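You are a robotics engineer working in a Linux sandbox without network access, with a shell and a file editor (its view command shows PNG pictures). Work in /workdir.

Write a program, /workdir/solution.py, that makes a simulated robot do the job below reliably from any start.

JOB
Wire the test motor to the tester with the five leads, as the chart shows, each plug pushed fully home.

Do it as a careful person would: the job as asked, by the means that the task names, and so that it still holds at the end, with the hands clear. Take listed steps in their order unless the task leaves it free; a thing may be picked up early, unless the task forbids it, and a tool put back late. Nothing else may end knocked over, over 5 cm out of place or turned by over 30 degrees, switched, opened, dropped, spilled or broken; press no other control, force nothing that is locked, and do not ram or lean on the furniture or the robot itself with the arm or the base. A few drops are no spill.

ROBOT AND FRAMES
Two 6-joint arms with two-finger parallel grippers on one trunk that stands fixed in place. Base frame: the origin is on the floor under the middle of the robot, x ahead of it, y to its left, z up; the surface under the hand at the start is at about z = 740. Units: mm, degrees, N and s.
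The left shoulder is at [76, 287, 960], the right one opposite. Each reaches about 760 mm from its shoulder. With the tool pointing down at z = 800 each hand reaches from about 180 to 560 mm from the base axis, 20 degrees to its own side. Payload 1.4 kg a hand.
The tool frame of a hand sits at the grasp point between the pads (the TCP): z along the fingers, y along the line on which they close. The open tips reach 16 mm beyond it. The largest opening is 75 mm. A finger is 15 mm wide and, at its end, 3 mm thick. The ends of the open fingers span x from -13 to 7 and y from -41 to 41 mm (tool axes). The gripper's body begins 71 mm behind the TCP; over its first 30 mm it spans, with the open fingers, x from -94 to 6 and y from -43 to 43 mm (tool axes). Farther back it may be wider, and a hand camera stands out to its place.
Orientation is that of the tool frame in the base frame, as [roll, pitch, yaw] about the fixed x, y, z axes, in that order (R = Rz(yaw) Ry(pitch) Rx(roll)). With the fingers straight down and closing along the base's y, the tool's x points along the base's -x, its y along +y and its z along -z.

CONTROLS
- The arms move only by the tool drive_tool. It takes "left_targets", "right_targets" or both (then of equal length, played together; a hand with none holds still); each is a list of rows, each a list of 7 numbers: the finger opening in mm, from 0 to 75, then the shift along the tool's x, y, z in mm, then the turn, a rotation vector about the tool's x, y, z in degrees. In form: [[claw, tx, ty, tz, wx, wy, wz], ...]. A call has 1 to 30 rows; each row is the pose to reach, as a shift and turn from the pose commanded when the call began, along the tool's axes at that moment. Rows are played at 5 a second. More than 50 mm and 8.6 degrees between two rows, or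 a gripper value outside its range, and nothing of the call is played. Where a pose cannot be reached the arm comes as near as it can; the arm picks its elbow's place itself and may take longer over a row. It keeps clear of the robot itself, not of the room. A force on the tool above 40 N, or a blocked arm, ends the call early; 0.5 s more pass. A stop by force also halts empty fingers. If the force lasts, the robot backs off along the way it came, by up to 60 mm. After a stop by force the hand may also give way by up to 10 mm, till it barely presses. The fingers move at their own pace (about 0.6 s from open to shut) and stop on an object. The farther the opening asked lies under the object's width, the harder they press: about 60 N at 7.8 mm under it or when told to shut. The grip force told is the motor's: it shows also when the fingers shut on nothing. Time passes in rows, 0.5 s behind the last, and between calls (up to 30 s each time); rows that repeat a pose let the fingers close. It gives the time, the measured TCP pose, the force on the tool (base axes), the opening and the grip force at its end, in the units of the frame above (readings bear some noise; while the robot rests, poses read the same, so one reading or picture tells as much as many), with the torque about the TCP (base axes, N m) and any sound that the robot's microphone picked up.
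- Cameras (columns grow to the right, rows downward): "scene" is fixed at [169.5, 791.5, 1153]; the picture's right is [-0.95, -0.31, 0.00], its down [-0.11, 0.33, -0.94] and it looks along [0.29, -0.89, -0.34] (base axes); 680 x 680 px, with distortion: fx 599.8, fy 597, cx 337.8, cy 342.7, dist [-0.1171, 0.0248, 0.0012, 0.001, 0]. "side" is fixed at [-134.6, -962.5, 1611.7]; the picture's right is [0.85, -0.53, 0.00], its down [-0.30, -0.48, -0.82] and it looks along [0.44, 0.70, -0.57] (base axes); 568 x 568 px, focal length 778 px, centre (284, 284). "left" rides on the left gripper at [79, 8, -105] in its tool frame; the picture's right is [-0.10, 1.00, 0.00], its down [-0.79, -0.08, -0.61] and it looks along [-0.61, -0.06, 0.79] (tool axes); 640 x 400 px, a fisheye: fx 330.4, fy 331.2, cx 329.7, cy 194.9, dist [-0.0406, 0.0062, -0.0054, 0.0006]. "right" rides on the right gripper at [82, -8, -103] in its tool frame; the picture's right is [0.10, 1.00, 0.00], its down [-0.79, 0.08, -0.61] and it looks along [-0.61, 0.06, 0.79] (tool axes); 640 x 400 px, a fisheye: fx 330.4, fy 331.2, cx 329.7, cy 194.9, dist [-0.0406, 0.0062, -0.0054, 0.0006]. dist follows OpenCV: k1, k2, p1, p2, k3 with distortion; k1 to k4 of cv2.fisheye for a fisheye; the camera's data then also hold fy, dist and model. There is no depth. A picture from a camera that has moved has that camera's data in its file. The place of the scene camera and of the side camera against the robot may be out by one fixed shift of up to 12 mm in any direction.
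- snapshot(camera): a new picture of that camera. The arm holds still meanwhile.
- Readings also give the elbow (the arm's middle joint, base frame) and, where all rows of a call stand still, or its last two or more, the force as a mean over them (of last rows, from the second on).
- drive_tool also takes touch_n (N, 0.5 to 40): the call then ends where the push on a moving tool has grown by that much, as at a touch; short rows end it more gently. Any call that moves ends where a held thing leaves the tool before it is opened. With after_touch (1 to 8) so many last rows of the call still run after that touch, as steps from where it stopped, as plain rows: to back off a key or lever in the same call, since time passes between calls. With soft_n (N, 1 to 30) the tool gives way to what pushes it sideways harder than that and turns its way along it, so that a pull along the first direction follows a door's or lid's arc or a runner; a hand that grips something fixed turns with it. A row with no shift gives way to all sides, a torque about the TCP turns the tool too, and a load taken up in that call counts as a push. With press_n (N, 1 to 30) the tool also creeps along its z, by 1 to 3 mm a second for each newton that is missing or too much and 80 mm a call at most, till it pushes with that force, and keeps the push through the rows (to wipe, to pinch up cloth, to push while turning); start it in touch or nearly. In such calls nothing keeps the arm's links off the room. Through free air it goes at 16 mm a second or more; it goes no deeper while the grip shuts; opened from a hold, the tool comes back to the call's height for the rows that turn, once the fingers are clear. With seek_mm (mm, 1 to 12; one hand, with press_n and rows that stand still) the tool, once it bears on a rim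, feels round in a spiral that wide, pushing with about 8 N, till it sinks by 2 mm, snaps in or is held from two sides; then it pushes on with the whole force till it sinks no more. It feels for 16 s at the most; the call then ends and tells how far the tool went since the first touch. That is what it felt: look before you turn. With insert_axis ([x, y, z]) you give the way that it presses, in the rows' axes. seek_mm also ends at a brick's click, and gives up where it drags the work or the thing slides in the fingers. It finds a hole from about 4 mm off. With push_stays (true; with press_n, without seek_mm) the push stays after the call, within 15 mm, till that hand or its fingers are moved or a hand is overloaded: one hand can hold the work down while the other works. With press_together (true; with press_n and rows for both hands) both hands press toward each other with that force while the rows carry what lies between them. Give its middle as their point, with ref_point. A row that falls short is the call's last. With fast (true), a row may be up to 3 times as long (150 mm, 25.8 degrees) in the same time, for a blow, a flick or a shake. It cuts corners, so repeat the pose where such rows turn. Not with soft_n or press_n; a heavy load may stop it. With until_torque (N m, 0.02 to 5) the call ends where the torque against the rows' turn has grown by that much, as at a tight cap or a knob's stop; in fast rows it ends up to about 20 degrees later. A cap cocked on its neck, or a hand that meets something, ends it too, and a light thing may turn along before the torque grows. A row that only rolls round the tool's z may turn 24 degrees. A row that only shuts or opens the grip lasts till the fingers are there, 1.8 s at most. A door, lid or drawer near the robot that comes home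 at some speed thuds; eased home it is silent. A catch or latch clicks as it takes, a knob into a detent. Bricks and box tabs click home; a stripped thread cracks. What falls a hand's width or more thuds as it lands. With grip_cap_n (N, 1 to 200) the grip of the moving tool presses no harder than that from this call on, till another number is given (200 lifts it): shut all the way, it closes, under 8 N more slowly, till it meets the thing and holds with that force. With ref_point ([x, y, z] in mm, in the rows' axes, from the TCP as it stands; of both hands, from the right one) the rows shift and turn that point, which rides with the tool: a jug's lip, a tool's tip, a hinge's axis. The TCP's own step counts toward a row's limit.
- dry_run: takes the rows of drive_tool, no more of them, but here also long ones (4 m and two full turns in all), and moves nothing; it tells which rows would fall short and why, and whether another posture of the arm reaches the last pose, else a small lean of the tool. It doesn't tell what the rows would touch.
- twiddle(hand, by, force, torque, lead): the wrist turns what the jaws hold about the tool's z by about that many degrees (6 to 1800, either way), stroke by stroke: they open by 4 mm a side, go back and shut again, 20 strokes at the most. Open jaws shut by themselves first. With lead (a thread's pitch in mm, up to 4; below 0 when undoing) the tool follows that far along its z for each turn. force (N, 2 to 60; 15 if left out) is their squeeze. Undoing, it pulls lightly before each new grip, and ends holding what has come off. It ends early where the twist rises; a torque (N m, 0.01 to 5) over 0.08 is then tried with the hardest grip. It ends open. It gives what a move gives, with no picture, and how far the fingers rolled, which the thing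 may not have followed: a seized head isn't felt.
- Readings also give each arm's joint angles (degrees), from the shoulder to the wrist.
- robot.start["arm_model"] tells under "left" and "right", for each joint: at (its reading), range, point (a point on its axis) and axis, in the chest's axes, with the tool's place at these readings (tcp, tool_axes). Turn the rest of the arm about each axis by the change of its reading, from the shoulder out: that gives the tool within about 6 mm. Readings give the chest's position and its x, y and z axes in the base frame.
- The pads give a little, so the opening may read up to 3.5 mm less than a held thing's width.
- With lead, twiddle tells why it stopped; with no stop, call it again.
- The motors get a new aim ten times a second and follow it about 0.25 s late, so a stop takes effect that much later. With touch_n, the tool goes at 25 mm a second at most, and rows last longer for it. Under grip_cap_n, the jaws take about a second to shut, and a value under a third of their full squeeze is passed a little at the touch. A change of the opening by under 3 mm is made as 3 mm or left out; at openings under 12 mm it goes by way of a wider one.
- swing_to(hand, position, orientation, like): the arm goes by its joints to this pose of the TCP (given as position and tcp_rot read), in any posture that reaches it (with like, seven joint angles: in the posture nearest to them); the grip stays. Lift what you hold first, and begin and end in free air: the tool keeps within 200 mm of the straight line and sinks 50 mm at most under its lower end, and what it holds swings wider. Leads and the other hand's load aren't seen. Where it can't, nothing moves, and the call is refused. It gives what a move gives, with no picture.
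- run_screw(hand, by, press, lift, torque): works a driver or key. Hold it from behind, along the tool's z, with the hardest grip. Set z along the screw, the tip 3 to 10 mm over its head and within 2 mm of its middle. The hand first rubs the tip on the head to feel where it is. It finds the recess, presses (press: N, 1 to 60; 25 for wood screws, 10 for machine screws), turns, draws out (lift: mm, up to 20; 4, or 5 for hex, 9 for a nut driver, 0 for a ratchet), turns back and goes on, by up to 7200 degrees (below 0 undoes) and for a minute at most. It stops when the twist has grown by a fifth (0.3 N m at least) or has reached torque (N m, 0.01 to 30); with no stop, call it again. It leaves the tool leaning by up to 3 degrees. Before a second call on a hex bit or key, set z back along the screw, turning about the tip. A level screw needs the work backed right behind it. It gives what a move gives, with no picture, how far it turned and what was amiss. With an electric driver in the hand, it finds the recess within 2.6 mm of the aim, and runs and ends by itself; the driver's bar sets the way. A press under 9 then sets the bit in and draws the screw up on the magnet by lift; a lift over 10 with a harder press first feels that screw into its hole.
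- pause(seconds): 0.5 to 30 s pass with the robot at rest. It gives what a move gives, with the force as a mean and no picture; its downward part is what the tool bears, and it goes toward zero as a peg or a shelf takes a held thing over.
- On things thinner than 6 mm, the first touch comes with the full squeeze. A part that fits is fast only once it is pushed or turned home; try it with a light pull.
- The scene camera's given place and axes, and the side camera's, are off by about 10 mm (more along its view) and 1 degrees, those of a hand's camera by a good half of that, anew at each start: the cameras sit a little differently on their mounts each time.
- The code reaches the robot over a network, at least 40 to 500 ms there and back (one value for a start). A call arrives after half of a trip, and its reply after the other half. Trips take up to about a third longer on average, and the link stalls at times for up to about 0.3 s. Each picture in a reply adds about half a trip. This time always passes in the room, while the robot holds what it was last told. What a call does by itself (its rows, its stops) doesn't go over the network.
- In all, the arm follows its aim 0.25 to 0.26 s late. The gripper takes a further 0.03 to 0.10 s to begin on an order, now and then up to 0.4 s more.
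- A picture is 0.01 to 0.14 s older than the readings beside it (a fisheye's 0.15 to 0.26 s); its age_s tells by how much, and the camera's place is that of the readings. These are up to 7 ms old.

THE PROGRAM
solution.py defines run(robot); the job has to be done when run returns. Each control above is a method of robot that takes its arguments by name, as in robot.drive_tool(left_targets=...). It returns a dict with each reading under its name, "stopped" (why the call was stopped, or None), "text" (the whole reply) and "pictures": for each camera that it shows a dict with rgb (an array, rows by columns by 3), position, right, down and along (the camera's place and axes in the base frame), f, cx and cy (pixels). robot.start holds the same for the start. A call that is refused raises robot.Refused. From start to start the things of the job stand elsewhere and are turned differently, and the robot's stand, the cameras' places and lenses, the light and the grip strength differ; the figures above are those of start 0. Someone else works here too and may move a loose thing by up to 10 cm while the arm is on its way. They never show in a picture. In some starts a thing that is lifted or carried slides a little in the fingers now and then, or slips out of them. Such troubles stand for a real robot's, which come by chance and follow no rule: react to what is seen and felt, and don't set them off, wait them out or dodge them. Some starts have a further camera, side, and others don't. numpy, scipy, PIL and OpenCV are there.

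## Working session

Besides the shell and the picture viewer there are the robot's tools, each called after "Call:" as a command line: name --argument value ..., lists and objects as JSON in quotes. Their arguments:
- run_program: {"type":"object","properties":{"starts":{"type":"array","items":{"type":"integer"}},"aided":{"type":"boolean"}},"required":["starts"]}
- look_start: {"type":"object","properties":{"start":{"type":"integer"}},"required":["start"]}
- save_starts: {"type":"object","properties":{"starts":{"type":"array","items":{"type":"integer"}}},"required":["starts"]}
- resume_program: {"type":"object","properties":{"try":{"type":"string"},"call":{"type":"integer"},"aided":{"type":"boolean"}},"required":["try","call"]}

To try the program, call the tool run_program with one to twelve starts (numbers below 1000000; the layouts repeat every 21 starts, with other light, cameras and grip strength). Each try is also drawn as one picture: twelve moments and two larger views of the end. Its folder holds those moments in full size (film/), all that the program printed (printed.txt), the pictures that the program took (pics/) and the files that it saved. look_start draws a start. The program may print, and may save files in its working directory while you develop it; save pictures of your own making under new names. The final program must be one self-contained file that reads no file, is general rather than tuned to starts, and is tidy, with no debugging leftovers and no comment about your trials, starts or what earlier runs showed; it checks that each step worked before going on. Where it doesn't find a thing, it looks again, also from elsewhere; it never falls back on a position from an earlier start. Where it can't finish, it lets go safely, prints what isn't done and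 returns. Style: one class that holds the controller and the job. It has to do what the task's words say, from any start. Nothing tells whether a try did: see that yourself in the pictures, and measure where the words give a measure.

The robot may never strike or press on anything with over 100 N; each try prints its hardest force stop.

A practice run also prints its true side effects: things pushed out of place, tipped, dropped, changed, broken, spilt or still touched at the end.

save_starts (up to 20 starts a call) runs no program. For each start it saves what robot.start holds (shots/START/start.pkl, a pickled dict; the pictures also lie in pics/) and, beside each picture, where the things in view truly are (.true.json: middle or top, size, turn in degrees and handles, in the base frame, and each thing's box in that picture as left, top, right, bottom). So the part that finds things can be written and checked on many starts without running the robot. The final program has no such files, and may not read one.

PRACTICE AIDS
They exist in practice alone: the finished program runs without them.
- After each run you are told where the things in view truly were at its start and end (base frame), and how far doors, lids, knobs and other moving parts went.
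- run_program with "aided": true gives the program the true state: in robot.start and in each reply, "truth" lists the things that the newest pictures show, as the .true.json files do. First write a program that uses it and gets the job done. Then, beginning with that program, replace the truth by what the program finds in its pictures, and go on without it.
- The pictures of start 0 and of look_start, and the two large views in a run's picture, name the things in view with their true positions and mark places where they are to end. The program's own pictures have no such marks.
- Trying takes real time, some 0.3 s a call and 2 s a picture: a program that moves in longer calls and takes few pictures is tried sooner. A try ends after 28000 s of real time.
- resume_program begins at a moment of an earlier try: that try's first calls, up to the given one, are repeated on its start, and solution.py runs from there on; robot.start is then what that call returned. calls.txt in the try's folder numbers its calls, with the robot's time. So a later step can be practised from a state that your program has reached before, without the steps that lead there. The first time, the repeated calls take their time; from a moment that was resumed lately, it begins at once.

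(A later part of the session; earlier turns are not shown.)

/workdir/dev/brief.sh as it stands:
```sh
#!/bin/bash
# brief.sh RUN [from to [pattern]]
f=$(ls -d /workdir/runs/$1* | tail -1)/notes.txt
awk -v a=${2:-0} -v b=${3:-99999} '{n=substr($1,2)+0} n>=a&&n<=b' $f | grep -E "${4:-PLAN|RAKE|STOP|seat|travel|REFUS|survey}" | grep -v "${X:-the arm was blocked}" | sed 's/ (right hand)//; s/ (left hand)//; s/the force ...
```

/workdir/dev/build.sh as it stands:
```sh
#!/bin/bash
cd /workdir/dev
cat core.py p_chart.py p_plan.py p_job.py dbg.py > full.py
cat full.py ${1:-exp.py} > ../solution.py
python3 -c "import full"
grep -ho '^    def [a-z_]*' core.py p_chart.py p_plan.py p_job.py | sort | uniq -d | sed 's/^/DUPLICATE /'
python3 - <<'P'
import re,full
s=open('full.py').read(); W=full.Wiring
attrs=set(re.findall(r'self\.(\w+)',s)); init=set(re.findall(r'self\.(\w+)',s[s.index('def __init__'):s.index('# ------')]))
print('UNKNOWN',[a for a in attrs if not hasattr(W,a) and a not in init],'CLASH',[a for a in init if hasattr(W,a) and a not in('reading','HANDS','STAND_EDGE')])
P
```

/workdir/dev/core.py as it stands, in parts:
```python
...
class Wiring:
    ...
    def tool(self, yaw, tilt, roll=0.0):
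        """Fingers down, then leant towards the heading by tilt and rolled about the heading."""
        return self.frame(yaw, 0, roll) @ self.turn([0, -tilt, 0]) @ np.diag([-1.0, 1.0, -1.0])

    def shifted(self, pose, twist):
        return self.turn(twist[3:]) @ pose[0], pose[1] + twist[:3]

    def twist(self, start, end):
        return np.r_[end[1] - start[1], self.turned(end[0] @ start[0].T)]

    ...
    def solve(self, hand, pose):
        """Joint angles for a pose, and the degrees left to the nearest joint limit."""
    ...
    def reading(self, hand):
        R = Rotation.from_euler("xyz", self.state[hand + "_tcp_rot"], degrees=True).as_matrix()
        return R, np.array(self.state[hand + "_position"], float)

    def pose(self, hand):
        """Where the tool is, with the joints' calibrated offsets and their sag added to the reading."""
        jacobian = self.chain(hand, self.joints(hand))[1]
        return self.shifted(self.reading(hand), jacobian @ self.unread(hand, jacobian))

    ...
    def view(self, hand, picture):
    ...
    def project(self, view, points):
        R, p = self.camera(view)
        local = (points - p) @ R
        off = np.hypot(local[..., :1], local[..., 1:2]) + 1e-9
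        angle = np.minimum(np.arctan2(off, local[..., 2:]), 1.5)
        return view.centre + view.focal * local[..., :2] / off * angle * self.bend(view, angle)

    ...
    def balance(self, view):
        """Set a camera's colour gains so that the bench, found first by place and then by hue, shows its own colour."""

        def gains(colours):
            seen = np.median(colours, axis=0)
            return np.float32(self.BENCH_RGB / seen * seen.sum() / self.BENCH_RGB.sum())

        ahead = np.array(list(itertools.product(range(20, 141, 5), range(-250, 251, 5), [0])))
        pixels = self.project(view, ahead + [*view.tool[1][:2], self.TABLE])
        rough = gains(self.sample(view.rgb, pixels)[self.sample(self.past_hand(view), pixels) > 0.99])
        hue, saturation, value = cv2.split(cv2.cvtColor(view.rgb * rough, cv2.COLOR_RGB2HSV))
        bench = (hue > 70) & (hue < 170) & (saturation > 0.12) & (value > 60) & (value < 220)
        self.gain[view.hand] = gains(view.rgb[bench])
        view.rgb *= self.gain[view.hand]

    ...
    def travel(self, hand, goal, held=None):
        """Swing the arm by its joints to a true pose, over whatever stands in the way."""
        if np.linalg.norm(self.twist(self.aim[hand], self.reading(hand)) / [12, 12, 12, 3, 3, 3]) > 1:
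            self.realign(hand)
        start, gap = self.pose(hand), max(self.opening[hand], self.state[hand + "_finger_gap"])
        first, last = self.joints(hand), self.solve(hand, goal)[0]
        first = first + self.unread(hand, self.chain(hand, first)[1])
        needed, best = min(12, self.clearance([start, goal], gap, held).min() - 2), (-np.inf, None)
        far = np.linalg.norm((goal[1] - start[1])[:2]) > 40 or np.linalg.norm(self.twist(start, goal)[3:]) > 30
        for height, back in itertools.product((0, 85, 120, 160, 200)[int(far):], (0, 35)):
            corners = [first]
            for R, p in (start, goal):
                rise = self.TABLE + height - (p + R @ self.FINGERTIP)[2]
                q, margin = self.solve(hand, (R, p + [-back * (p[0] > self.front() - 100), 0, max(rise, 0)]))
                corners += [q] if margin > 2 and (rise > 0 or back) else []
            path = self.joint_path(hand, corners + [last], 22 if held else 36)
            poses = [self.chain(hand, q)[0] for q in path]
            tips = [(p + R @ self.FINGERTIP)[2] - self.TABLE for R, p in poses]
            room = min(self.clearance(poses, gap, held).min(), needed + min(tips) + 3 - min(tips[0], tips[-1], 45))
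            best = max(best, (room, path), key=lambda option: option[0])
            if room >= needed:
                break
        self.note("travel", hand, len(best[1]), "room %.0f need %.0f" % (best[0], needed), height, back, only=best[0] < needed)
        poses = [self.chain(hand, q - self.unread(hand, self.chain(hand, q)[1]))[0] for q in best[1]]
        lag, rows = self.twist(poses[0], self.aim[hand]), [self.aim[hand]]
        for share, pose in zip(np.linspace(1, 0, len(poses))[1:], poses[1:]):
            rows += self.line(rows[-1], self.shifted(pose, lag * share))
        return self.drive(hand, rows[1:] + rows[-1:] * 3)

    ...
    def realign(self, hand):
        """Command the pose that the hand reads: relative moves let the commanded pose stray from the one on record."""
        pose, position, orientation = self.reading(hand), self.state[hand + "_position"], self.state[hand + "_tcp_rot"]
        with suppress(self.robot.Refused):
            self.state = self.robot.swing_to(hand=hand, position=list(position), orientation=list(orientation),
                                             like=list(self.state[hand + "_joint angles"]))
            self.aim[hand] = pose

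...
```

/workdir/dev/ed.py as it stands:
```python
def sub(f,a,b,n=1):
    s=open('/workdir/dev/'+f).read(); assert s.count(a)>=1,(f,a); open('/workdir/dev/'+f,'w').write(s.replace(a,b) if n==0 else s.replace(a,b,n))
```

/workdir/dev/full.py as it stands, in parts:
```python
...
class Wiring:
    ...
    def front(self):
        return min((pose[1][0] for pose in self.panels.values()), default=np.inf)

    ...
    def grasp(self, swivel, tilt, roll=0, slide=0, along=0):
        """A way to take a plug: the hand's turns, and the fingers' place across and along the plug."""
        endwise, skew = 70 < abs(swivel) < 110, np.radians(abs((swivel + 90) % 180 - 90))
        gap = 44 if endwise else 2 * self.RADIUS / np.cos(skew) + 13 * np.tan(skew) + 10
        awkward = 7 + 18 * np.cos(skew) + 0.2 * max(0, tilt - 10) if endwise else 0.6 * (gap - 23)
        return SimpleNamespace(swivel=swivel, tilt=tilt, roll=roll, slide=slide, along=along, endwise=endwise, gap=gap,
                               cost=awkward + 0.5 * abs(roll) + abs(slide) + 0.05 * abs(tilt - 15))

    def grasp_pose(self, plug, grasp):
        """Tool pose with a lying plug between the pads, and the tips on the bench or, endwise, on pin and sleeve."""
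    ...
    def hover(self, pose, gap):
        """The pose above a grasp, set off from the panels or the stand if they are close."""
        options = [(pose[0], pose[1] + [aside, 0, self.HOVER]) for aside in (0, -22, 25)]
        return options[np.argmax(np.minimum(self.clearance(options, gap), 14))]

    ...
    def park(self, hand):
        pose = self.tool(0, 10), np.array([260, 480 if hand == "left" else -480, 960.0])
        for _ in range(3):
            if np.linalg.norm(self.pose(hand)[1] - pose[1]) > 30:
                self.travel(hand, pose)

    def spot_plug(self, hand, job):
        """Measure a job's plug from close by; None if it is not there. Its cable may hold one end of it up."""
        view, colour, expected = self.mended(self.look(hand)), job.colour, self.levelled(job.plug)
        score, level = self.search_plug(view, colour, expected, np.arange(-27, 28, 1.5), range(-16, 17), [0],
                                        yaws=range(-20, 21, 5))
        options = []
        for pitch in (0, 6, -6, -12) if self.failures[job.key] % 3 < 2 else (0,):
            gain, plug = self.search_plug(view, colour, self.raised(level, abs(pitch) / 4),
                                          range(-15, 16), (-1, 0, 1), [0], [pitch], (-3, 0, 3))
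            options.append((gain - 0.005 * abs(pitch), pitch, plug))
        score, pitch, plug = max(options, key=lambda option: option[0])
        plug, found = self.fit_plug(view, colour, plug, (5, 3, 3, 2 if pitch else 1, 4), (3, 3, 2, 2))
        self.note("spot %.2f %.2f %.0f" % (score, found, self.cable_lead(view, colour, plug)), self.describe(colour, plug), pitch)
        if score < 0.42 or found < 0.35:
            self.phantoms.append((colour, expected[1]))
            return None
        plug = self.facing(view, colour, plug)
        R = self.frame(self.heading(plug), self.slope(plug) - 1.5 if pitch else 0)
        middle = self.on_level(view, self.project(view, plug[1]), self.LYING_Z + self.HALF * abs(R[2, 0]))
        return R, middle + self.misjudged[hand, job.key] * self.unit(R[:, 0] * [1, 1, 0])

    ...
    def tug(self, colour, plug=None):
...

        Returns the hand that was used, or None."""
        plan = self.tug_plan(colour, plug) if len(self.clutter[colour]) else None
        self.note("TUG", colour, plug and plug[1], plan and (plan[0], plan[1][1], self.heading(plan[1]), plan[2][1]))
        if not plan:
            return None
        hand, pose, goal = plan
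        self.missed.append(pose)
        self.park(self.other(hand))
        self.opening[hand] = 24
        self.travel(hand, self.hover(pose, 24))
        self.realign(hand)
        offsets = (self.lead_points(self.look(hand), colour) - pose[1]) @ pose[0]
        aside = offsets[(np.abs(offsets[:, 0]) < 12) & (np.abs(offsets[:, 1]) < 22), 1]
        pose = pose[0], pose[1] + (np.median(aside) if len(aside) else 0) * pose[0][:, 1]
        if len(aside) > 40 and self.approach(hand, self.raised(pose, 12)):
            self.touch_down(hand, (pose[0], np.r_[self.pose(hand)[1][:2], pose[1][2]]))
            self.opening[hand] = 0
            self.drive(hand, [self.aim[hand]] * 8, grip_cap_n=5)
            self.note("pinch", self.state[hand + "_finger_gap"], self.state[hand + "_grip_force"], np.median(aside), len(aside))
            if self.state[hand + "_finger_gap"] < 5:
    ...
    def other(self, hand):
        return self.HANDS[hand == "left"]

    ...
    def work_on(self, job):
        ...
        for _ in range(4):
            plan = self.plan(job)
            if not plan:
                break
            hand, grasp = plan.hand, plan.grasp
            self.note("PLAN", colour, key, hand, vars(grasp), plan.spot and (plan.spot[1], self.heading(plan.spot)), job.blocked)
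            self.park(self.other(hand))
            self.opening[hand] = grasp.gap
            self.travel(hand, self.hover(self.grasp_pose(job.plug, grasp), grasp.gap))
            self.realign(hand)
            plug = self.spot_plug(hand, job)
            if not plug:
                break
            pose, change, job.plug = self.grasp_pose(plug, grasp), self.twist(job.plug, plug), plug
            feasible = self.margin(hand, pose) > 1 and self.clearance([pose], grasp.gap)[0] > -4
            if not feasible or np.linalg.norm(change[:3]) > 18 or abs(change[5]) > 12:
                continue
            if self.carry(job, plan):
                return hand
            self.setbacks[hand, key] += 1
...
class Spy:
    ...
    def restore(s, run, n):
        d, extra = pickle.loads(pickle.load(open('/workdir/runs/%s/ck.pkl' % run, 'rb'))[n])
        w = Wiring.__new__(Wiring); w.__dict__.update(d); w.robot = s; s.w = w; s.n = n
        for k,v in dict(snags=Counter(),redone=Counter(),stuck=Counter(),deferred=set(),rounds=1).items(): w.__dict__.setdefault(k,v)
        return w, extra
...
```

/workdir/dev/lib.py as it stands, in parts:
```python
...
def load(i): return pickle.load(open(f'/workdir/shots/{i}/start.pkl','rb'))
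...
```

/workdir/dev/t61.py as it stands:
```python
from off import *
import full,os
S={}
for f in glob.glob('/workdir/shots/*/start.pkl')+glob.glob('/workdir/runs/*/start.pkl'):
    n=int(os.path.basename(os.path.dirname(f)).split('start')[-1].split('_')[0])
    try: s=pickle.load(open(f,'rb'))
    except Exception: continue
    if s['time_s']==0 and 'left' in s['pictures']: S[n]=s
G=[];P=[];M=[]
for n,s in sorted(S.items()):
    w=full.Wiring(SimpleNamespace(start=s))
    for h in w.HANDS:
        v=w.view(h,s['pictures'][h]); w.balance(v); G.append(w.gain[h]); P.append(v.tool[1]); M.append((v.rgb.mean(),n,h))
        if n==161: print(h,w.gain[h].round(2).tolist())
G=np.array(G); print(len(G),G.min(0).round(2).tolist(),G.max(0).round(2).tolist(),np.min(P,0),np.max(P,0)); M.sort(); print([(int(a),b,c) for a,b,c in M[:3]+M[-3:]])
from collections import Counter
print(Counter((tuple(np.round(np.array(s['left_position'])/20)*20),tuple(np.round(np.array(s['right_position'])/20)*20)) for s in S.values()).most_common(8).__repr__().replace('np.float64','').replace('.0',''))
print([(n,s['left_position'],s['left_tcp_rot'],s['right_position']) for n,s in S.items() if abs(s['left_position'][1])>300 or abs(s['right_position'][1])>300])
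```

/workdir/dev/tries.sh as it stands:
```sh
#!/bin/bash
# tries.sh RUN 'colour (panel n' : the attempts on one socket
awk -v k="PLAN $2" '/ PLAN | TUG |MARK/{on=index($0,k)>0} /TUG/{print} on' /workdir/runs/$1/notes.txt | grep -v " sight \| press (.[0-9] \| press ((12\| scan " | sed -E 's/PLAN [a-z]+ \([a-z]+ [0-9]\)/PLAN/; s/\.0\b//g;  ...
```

```bash
cd /workdir/dev; python3 - <<'E'
from ed import sub
sub('core.py','''        ahead = np.array(list(itertools.product(range(20, 141, 5), range(-250, 251, 5), [0])))
        pixels = self.project(view, ahead + [*view.tool[1][:2], self.TABLE])
''','''        ahead = itertools.product(range(290, 421, 5), range(-300, 301, 5), [self.TABLE])
        pixels = self.project(view, np.array(list(ahead)))
''')
E
./build.sh; python3 t61.py | head -3 | cut -c1-200; W=140 ./brief.sh 040_start153 0 1900 "PLAN|TUG|SNAG| gap|pinch|STOP|lifted" | sed 's/ 746.5//; s/\(\.[0-9]\)[0-9]\+/\1/g' | awk '/PLAN/{printf "\n%s",$0; next} {printf " |%s",substr($0,index($0," "),32)}' | cut -c1-175 | head -12;  ./tries.sh 040_start174 'brown (tester' | head -40
```

```text
UNKNOWN [] CLASH []
left [0.7699999809265137, 1.059999942779541, 1.3300000429153442]
right [0.9700000286102295, 1.0, 1.0399999618530273]
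162 [0.7699999809265137, 0.9800000190734863, 0.8999999761581421] [1.1100000143051147, 1.059999942779541, 1.3300000429153442] [ 244.7 -480.4  884.1] [ 398.8  447.  1029.5]

#36 PLAN brown (tester 0) right {0 15 -24 -5 0 0 23 24.7 3.7} (([454.8 154.9]) (87.0)) False | gap 9.9 [5. 0. 0.1] [ 0. 25.9]
#64 PLAN yellow (motor 2) right {12 41 0 0 -8.7 0 26.1 3.1 10.8} None False | gap 11.7 [11.1 0. 4.8] [ 0. -0.
#98 PLAN brown (tester 0) left {-12 41 0 0 -8.7 0 26.1 3.1 21.5} None False | gap 11.4 [9.7 0. 4.8] [ 0. -0.2
#131 PLAN brown (motor 1) right {0 41 0 0 -8.7 0 23 1.3 13.5} None False | gap 11.7 [10.4 0. 4.7] [ 0. -0.
#172 PLAN green (motor 4) right {0 41 0 0 -8.7 0 23 1.3 15.8} None False | gap 11.4 [12.4 0. 5. ] [ 0. -0.
#223 PLAN green (tester 2) left {25 -25 -12 0 0 0 30.4 37.2 0.8} (([454.8 215.9]) (66.7)) False
#235 PLAN red (tester 3) right {0 41 0 0 -8.7 0 23 1.3 21.5} None False | gap 11.7 [9.2 0. 4.5] [ 0. -0.4
#272 PLAN green (tester 2) left {25 -25 -12 0 0 0 30.4 22.6 1.2} (([454.8 216.5]) (66.3)) False
#300 PLAN blue (motor 0) left {0 41 0 0 -8.7 0 23 1.3 20.9} None False
#304 PLAN blue (motor 0) left {0 41 0 0 -8.7 0 23 1.3 21.8} None False | gap 11.7 [8. 0. 5.1] [ 0. -0.]
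#361 PLAN yellow (tester 4) right {-24 41 0 0 -8.7 0 30 5.5 22} None False | STOP right row 19: force at 44 
#40 PLAN right {0 15 -24 -5 0 0 23 24.4 3.1} (([453.5 153. 746.5]) (89.54925369475382)) False
#44 spot 0.72 0.88 79 (520 100 746 y87 p-0.3) T(523 104 746 t90) 0
#46 down 4.5 (-1.2 1.9 17.2)
#52 PLAN left {180 15 24 5 0 0 23 24.4 3.3} (([453.5 152.6 746.5]) (87.53971371860851)) False
#56 spot 0.61 0.85 67 (520 96 745 y87 p0.3) T(523 104 746 t90) 0
#58 down 4.5 (-2.1 -0.5 8.5)
#67 down -7.5 (0.6 -0.3 -3.4)
#75 down -4.5 (-2.5 1. 1.7)
#76 gap 4.5 [ 6.9 0. -1.5] [180. -26.3]
#106 TUG brown [513.8 96.2 745.8] None
#106 PLAN left {180 15 24 5 0 0 23 27.7 5.1} (([453.5 126.2 746.5]) (59.65622583019443)) False
#110 spot 0.63 0.87 67 (518 97 746 y89 p0.5) T(521 105 747 t90) 0
#113 down 1.5 (-1.7 0.2 3.2)
#114 STOP left row 3 (left hand): the held thing left the tool
#114 gap 3.6 [ 5. 0. -3.3] [180. -26.]
#403 PLAN left {180 41 12 0 0 0 23 7.9 8.5} (([353.5 77.9 746.5]) (72.09828783023224)) True
#407 spot 0.67 0.88 34 (500 78 745 y101 p-0.2) T(501 91 747 t90) 0
#410 down 1.5 (-0.2 -1.1 2.7)
#416 down -1.5 (0. 0.1 1.8)
#417 gap 11.4 [3.3 0. 2.9] [180. 0.2]
#424 down 1.5 (1.4 -0. 4.6)
#537 PLAN right {0 15 0 0 8 0 23 6 35.3} (([353.5 69.7 746.5]) (34.67450491155323)) False
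#541 spot 0.64 0.80 83 (350 113 745 y124 p-0.5) T(358 107 748 t84) 0
#545 down -1.5 (-0.4 -0.8 2.6)
#546 gap 11.4 [-6. 0. 2.4] [ 0. 26.]
#548 SNAGGED [blue]
#555 down -4.5 (1.2 1.4 2.6)
#561 PLAN left {180 15 0 0 0 0 23 0 35.5} (([353.5 165.1 746.5]) (63.132524086129635)) False
#565 spot 0.64 0.93 29 (358 138 751 y122 p-0.7) T(361 143 748 t80) 0
#567 down 4.5 (-1. 1.1 3.)
#568 gap 11.7 [1.7 0. 6.2] [180. -26.3]
#575 down 1.5 (-1.5 0.6 2.7)
#581 PLAN left {0 41 0 0 -8.7 0 23 1.3 21.5} None False
#585 spot 0.65 0.74 44 (350 177 747 y63 p0.5) T(356 178 747 t90) 0
#588 down 1.5 (-1.3 1. 3.3)
#592 down 1.5 (-0.4 0.5 2.1)
#593 gap 11.4 [9.4 0. 4.7] [ 0. -0.1]
#595 held 0.59 0.60 [14.5 -0.4 4.7] [-1.2 0.1]
#607 press (6 3.5) tip [5.5 0.2 1.2] 
#609 STOP left row 7 (left hand): the arm was blocked
```

```bash
cd /workdir/dev; W=150 ./brief.sh 040_start153 355 400 "." | grep -v " sight " | cut -c1-150 | head -14; python3 - <<'E'
import pickle,numpy as np
np.set_printoptions(precision=0,suppress=True)
for run,lo,hi in(('040_start153',358,372),):
    for n,name,k,r,aim in pickle.load(open('/workdir/runs/%s/log.pkl'%run,'rb')):
        if lo<=n<=hi and name!='snapshot':
            h='right' if 'right_targets' in k or k.get('hand')=='right' else 'left'
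            print(n,name[:5],h,len(k.get(h+'_targets',[])),np.array(r[h+'_position']),np.array(r[h+'_tcp_rot']),np.array(r[h+'_wrist_force']),r[h+'_finger_gap'],(r['stopped'] or '')[:170])
E
./tries.sh 040_start153 'green (tester' | head -12
```

```text
#361 scan 12 red 2.59 (318 -387 746 y-92 p0.2) T(330 -387 747 t90) yellow 2.76 (381 281 747 y101 p-0) T(386 285 747 t90) green 2.04 (498 189 746 y67 p
#361 PLAN yellow (tester 4) right {-24 41 0 0 -8.7 0 30 5.5 22} None False
#362 travel right 23 room -18 need 12 200 35
#363 STOP right row 19: force at 44 N 
#365 spot 0.80 0.94 77 (381 283 747 y101 p0.6) T(386 285 747 t90) 0
#368 MARK right
#369 travel right 22 room -2 need 12 200 35
#395 scan 12 red 2.63 (319 -389 746 y-91 p0.1) T(330 -387 747 t90) yellow 2.73 (381 280 747 y99 p-0.2) T(386 285 747 t90) green 2.04 (498 189 746 y67 
#395 PLAN yellow (tester 4) left {-12 41 0 0 -8.7 0 26.1 9.1 22.3} None False
#399 spot 0.77 0.72 68 (380 281 747 y100 p1.1) T(386 285 747 t90) 0
358 drive left 11 [309. 303. 898.] [179. -24. 179.] [ 2. -1.  0.] 12.5 
360 drive right 10 [ 317. -387.  900.] [-176.  -21.  180.] [-1. -0.  0.] 11.4 
362 drive left 10 [262. 483. 956.] [180.   8. 179.] [ 1. -0. -1.] 12.5 
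363 drive right 25 [492. -55. 828.] [-165.    6. -136.] [-4. -1. -0.] 29.4 stopped in row 19 (right hand): the force on the tool passed its limit at 44 N (the readings are from after the stop); the commanded pose is now the measured one
364 swing right 0 [494. -55. 831.] [-165.    6. -136.] [ 0. -0.  0.] 32.5 
366 drive right 30 [486. -50. 830.] [-155.    6. -133.] [-3. -3.  1.] 29.6 stopped in row 24 (right hand): the arm was blocked (hand on something outside); the commanded pose is now the measured one
367 drive right 30 [421. 178. 817.] [-172.   32. -110.] [-1. -2.  1.] 29.6 
368 drive right 16 [389. 288. 811.] [-175.   46.  -98.] [-0.  0.  0.] 29.6 
369 swing right 0 [388. 284. 799.] [-175.   45.  -99.] [ 1.  1. -0.] 29.6 
370 drive right 24 [ 350. -328.  955.] [-177.    2. -179.] [ 2. -0.  1.] 11.7 
372 drive left 11 [344. 221. 955.] [-180.   -0.  178.] [-2.  1. -1.] 12.5 
#223 PLAN left {25 -25 -12 0 0 0 30.4 37.2 0.8} (([454.8 215.9 746.5]) (66.7262698904905)) False
#227 spot 0.40 0.33 57 (498 181 745 y58 p-0.1) T(505 194 747 t90) 0
#272 PLAN left {25 -25 -12 0 0 0 30.4 22.6 1.2} (([454.8 216.5 746.5]) (66.32351373074033)) False
#276 spot 0.39 0.45 102 (504 194 745 y69 p-0) T(505 194 747 t90) 0
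#542 TUG green [497.3 187.6 746.3] (right ([406.5 -21.1 754.3]) (-103.9454037895447) ([319.8 -83.4 766.3]
#559 PLAN left {0 41 0 0 -8.7 0 23 1.3 21.8} None False
#563 spot 0.62 0.74 50 (460 115 746 y53 p0.5) T(464 116 747 t90) 0
#569 down -1.5 (-0.5 -0.8 2.3)
#570 gap 11.7 [9.9 0. 4.8] [ 0. -0.1]
#572 held 0.55 0.55 [13.4 -0.1 4.7] [ 0.8 -0.2]
#579 press (6 3.5) tip [7.1 1.2 0.4] 
#581 STOP left row 7 (left hand): the arm was blocked
```

```bash
cd /workdir/runs; grep " travel " 03[37]_*/notes.txt 040_*/notes.txt | awk '{print $1,$3,$4,$6,$8}' | sed 's/.notes.txt:/ /' | awk '{n++; if($5<$6-6 || $5<0) print} END{print n}' | head -50 | column -c 180; sed -n '/def solve/,/^$/p' ../dev/core.py; grep -n "BOXES" -A3 ../dev/core.py | head -6
```

```text
    def solve(self, hand, pose):
        """Joint angles for a pose, and the degrees left to the nearest joint limit."""
        low, high = np.array(self.model[hand]["range"])[self.JOINTS].T
        side = 1 if hand == "left" else -1
        bearing = np.degrees(np.arctan2(300 - side * pose[1][1], pose[1][0] - 60))
        q = np.array([bearing, 35.0, 105.0, 35.0, 90.0, 0.0])
        weight = np.array([1, 1, 1, 3, 3, 3.0])
        for _ in range(30):
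            reached, jacobian = self.chain(hand, q)
            error, jacobian = self.twist(reached, pose) * weight, jacobian * weight[:, None]
            if np.linalg.norm(error) < 0.3:
                return q, min(np.min(q - low), np.min(high - q), q[2] - 18)
            step = np.linalg.solve(jacobian.T @ jacobian + 0.02 * np.eye(6), jacobian.T @ error)
            q += step * min(1, 30 / np.abs(step).max())
        return q, -90.0

42:    BOXES = {"tester": [((0, -125, -45), (200, 125, 75))],
43-             "motor": [((0, -115, -45), (200, 115, 40)), ((35, -90, -45), (200, 110, 95))]}
44-    SHUT = 4.0  # an opening that grips a plug fully but cannot clamp a lead
45-    LIKELY, SURE = 1.9, 2.1  # the qualities from which a sighting is likely, or surely, a plugbash: column: command not found
```

```bash
cd /workdir/runs; grep " travel " 03[37]_*/notes.txt 040_*/notes.txt | awk '{print $1,$3,$4,$6,$8}' | sed 's/.notes.txt:/ /; s/_start/_/' | awk '{n++; if($5<$6-6 || $5<0) printf "%s; ", $0} END{print n}' | fold -w 200
```

```text
037_134 #467 left 29 -3 12; 040_153 #362 right 23 -18 12; 040_153 #369 right 22 -2 12; 5
```

```bash
cd /workdir/dev; python3 - <<'E'
from ed import sub
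sub('core.py','''        for height, back in itertools.product((0, 85, 120, 160, 200)[int(far):], (0, 35)):
            corners = [first]
            for R, p in (start, goal):
                rise = self.TABLE + height - (p + R @ self.FINGERTIP)[2]
                q, margin = self.solve(hand, (R, p + [-back * (p[0] > self.front() - 100), 0, max(rise, 0)]))
                corners += [q] if margin > 2 and (rise > 0 or back) else []
''','''        for stops, height, back in itertools.product((2, 4), (0, 85, 120, 160, 200)[int(far):], (0, 35)):
            corners = [first]
            for share in np.linspace(0, 1, stops):
                R, p = self.shifted(start, share * self.twist(start, goal))
                rise = self.TABLE + height - (p + R @ self.FINGERTIP)[2]
                q, margin = self.solve(hand, (R, p + [-back * (p[0] > self.front() - 100), 0, max(rise, 0)]))
                corners += [q] if margin > 2 and (rise > 0 or back or 0 < share < 1) else []
''')
sub('p_job.py','''            self.travel(hand, self.hover(self.grasp_pose(job.plug, grasp), grasp.gap))
            self.realign(hand)
            plug = self.spot_plug(hand, job)
''','''            plug = self.hover_over(hand, self.grasp_pose(job.plug, grasp), grasp.gap) and self.spot_plug(hand, job)
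''')
sub('p_job.py','''            self.park(self.other(hand))
            self.opening[hand] = grasp.gap
            plug = self.hover_over''','''            plug = self.hover_over''')
sub('p_job.py','''        self.park(self.other(hand))
        self.opening[hand] = 24
        self.travel(hand, self.hover(pose, 24))
        self.realign(hand)
        offsets''','''        if not self.hover_over(hand, pose, 24):
            return hand
        offsets''')
sub('p_job.py','''    def spot_plug(self, hand, job):''','''    def hover_over(self, hand, pose, gap):
        """Bring a hand above a grasp, with the other one out of its way; tells whether it got there."""
        self.park(self.other(hand))
        self.opening[hand], above = gap, self.hover(pose, gap)
        self.travel(hand, above)
        self.realign(hand)
        return np.linalg.norm(self.pose(hand)[1] - above[1]) < 40

    def spot_plug(self, hand, job):''')
E
./build.sh; cat > t62.py <<'E'
from off import *
import full
for run,ck,n0,hand,n1 in(('040_start153',-1,362,'right',368),('040_start153',-1,369,'right',370),('037_start134',-1,466,'left',468)):
    w,_=restore(run,ck); log={e[0]:e for e in pickle.load(open('/workdir/runs/%s/log.pkl'%run,'rb'))}
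    last=lambda n:next(log[k][3] for k in range(n,0,-1) if log[k][1]!='snapshot')
    w.state=last(n1); goal=w.pose(hand); w.state=last(n0); w.aim[hand]=w.reading(hand); w.opening[hand]=30
    w.note=lambda *a,only=True: print(a); w.drive=lambda h,rows:print(len(rows))
    print(w.pose(hand)[1],goal[1]); w.travel(hand,goal)
E
python3 t62.py
```

```text
UNKNOWN [] CLASH []
[ 307.7 -385.5  904.8] [395.1 273.3 798. ]
('travel', 'right', 22, 'room 15 need 12', 85, 0)
24
[393.8 269.3 786.1] [ 340.2 -328.6  956.9]
('travel', 'right', 19, 'room 15 need 12', 85, 0)
21
[ 378.4 -271.2  787. ] [263.7 482.4 960.1]
('travel', 'left', 25, 'room 15 need 12', 85, 0)
27
```

```bash
cd /workdir/dev; ./build.sh
```

```text
UNKNOWN [] CLASH []
```

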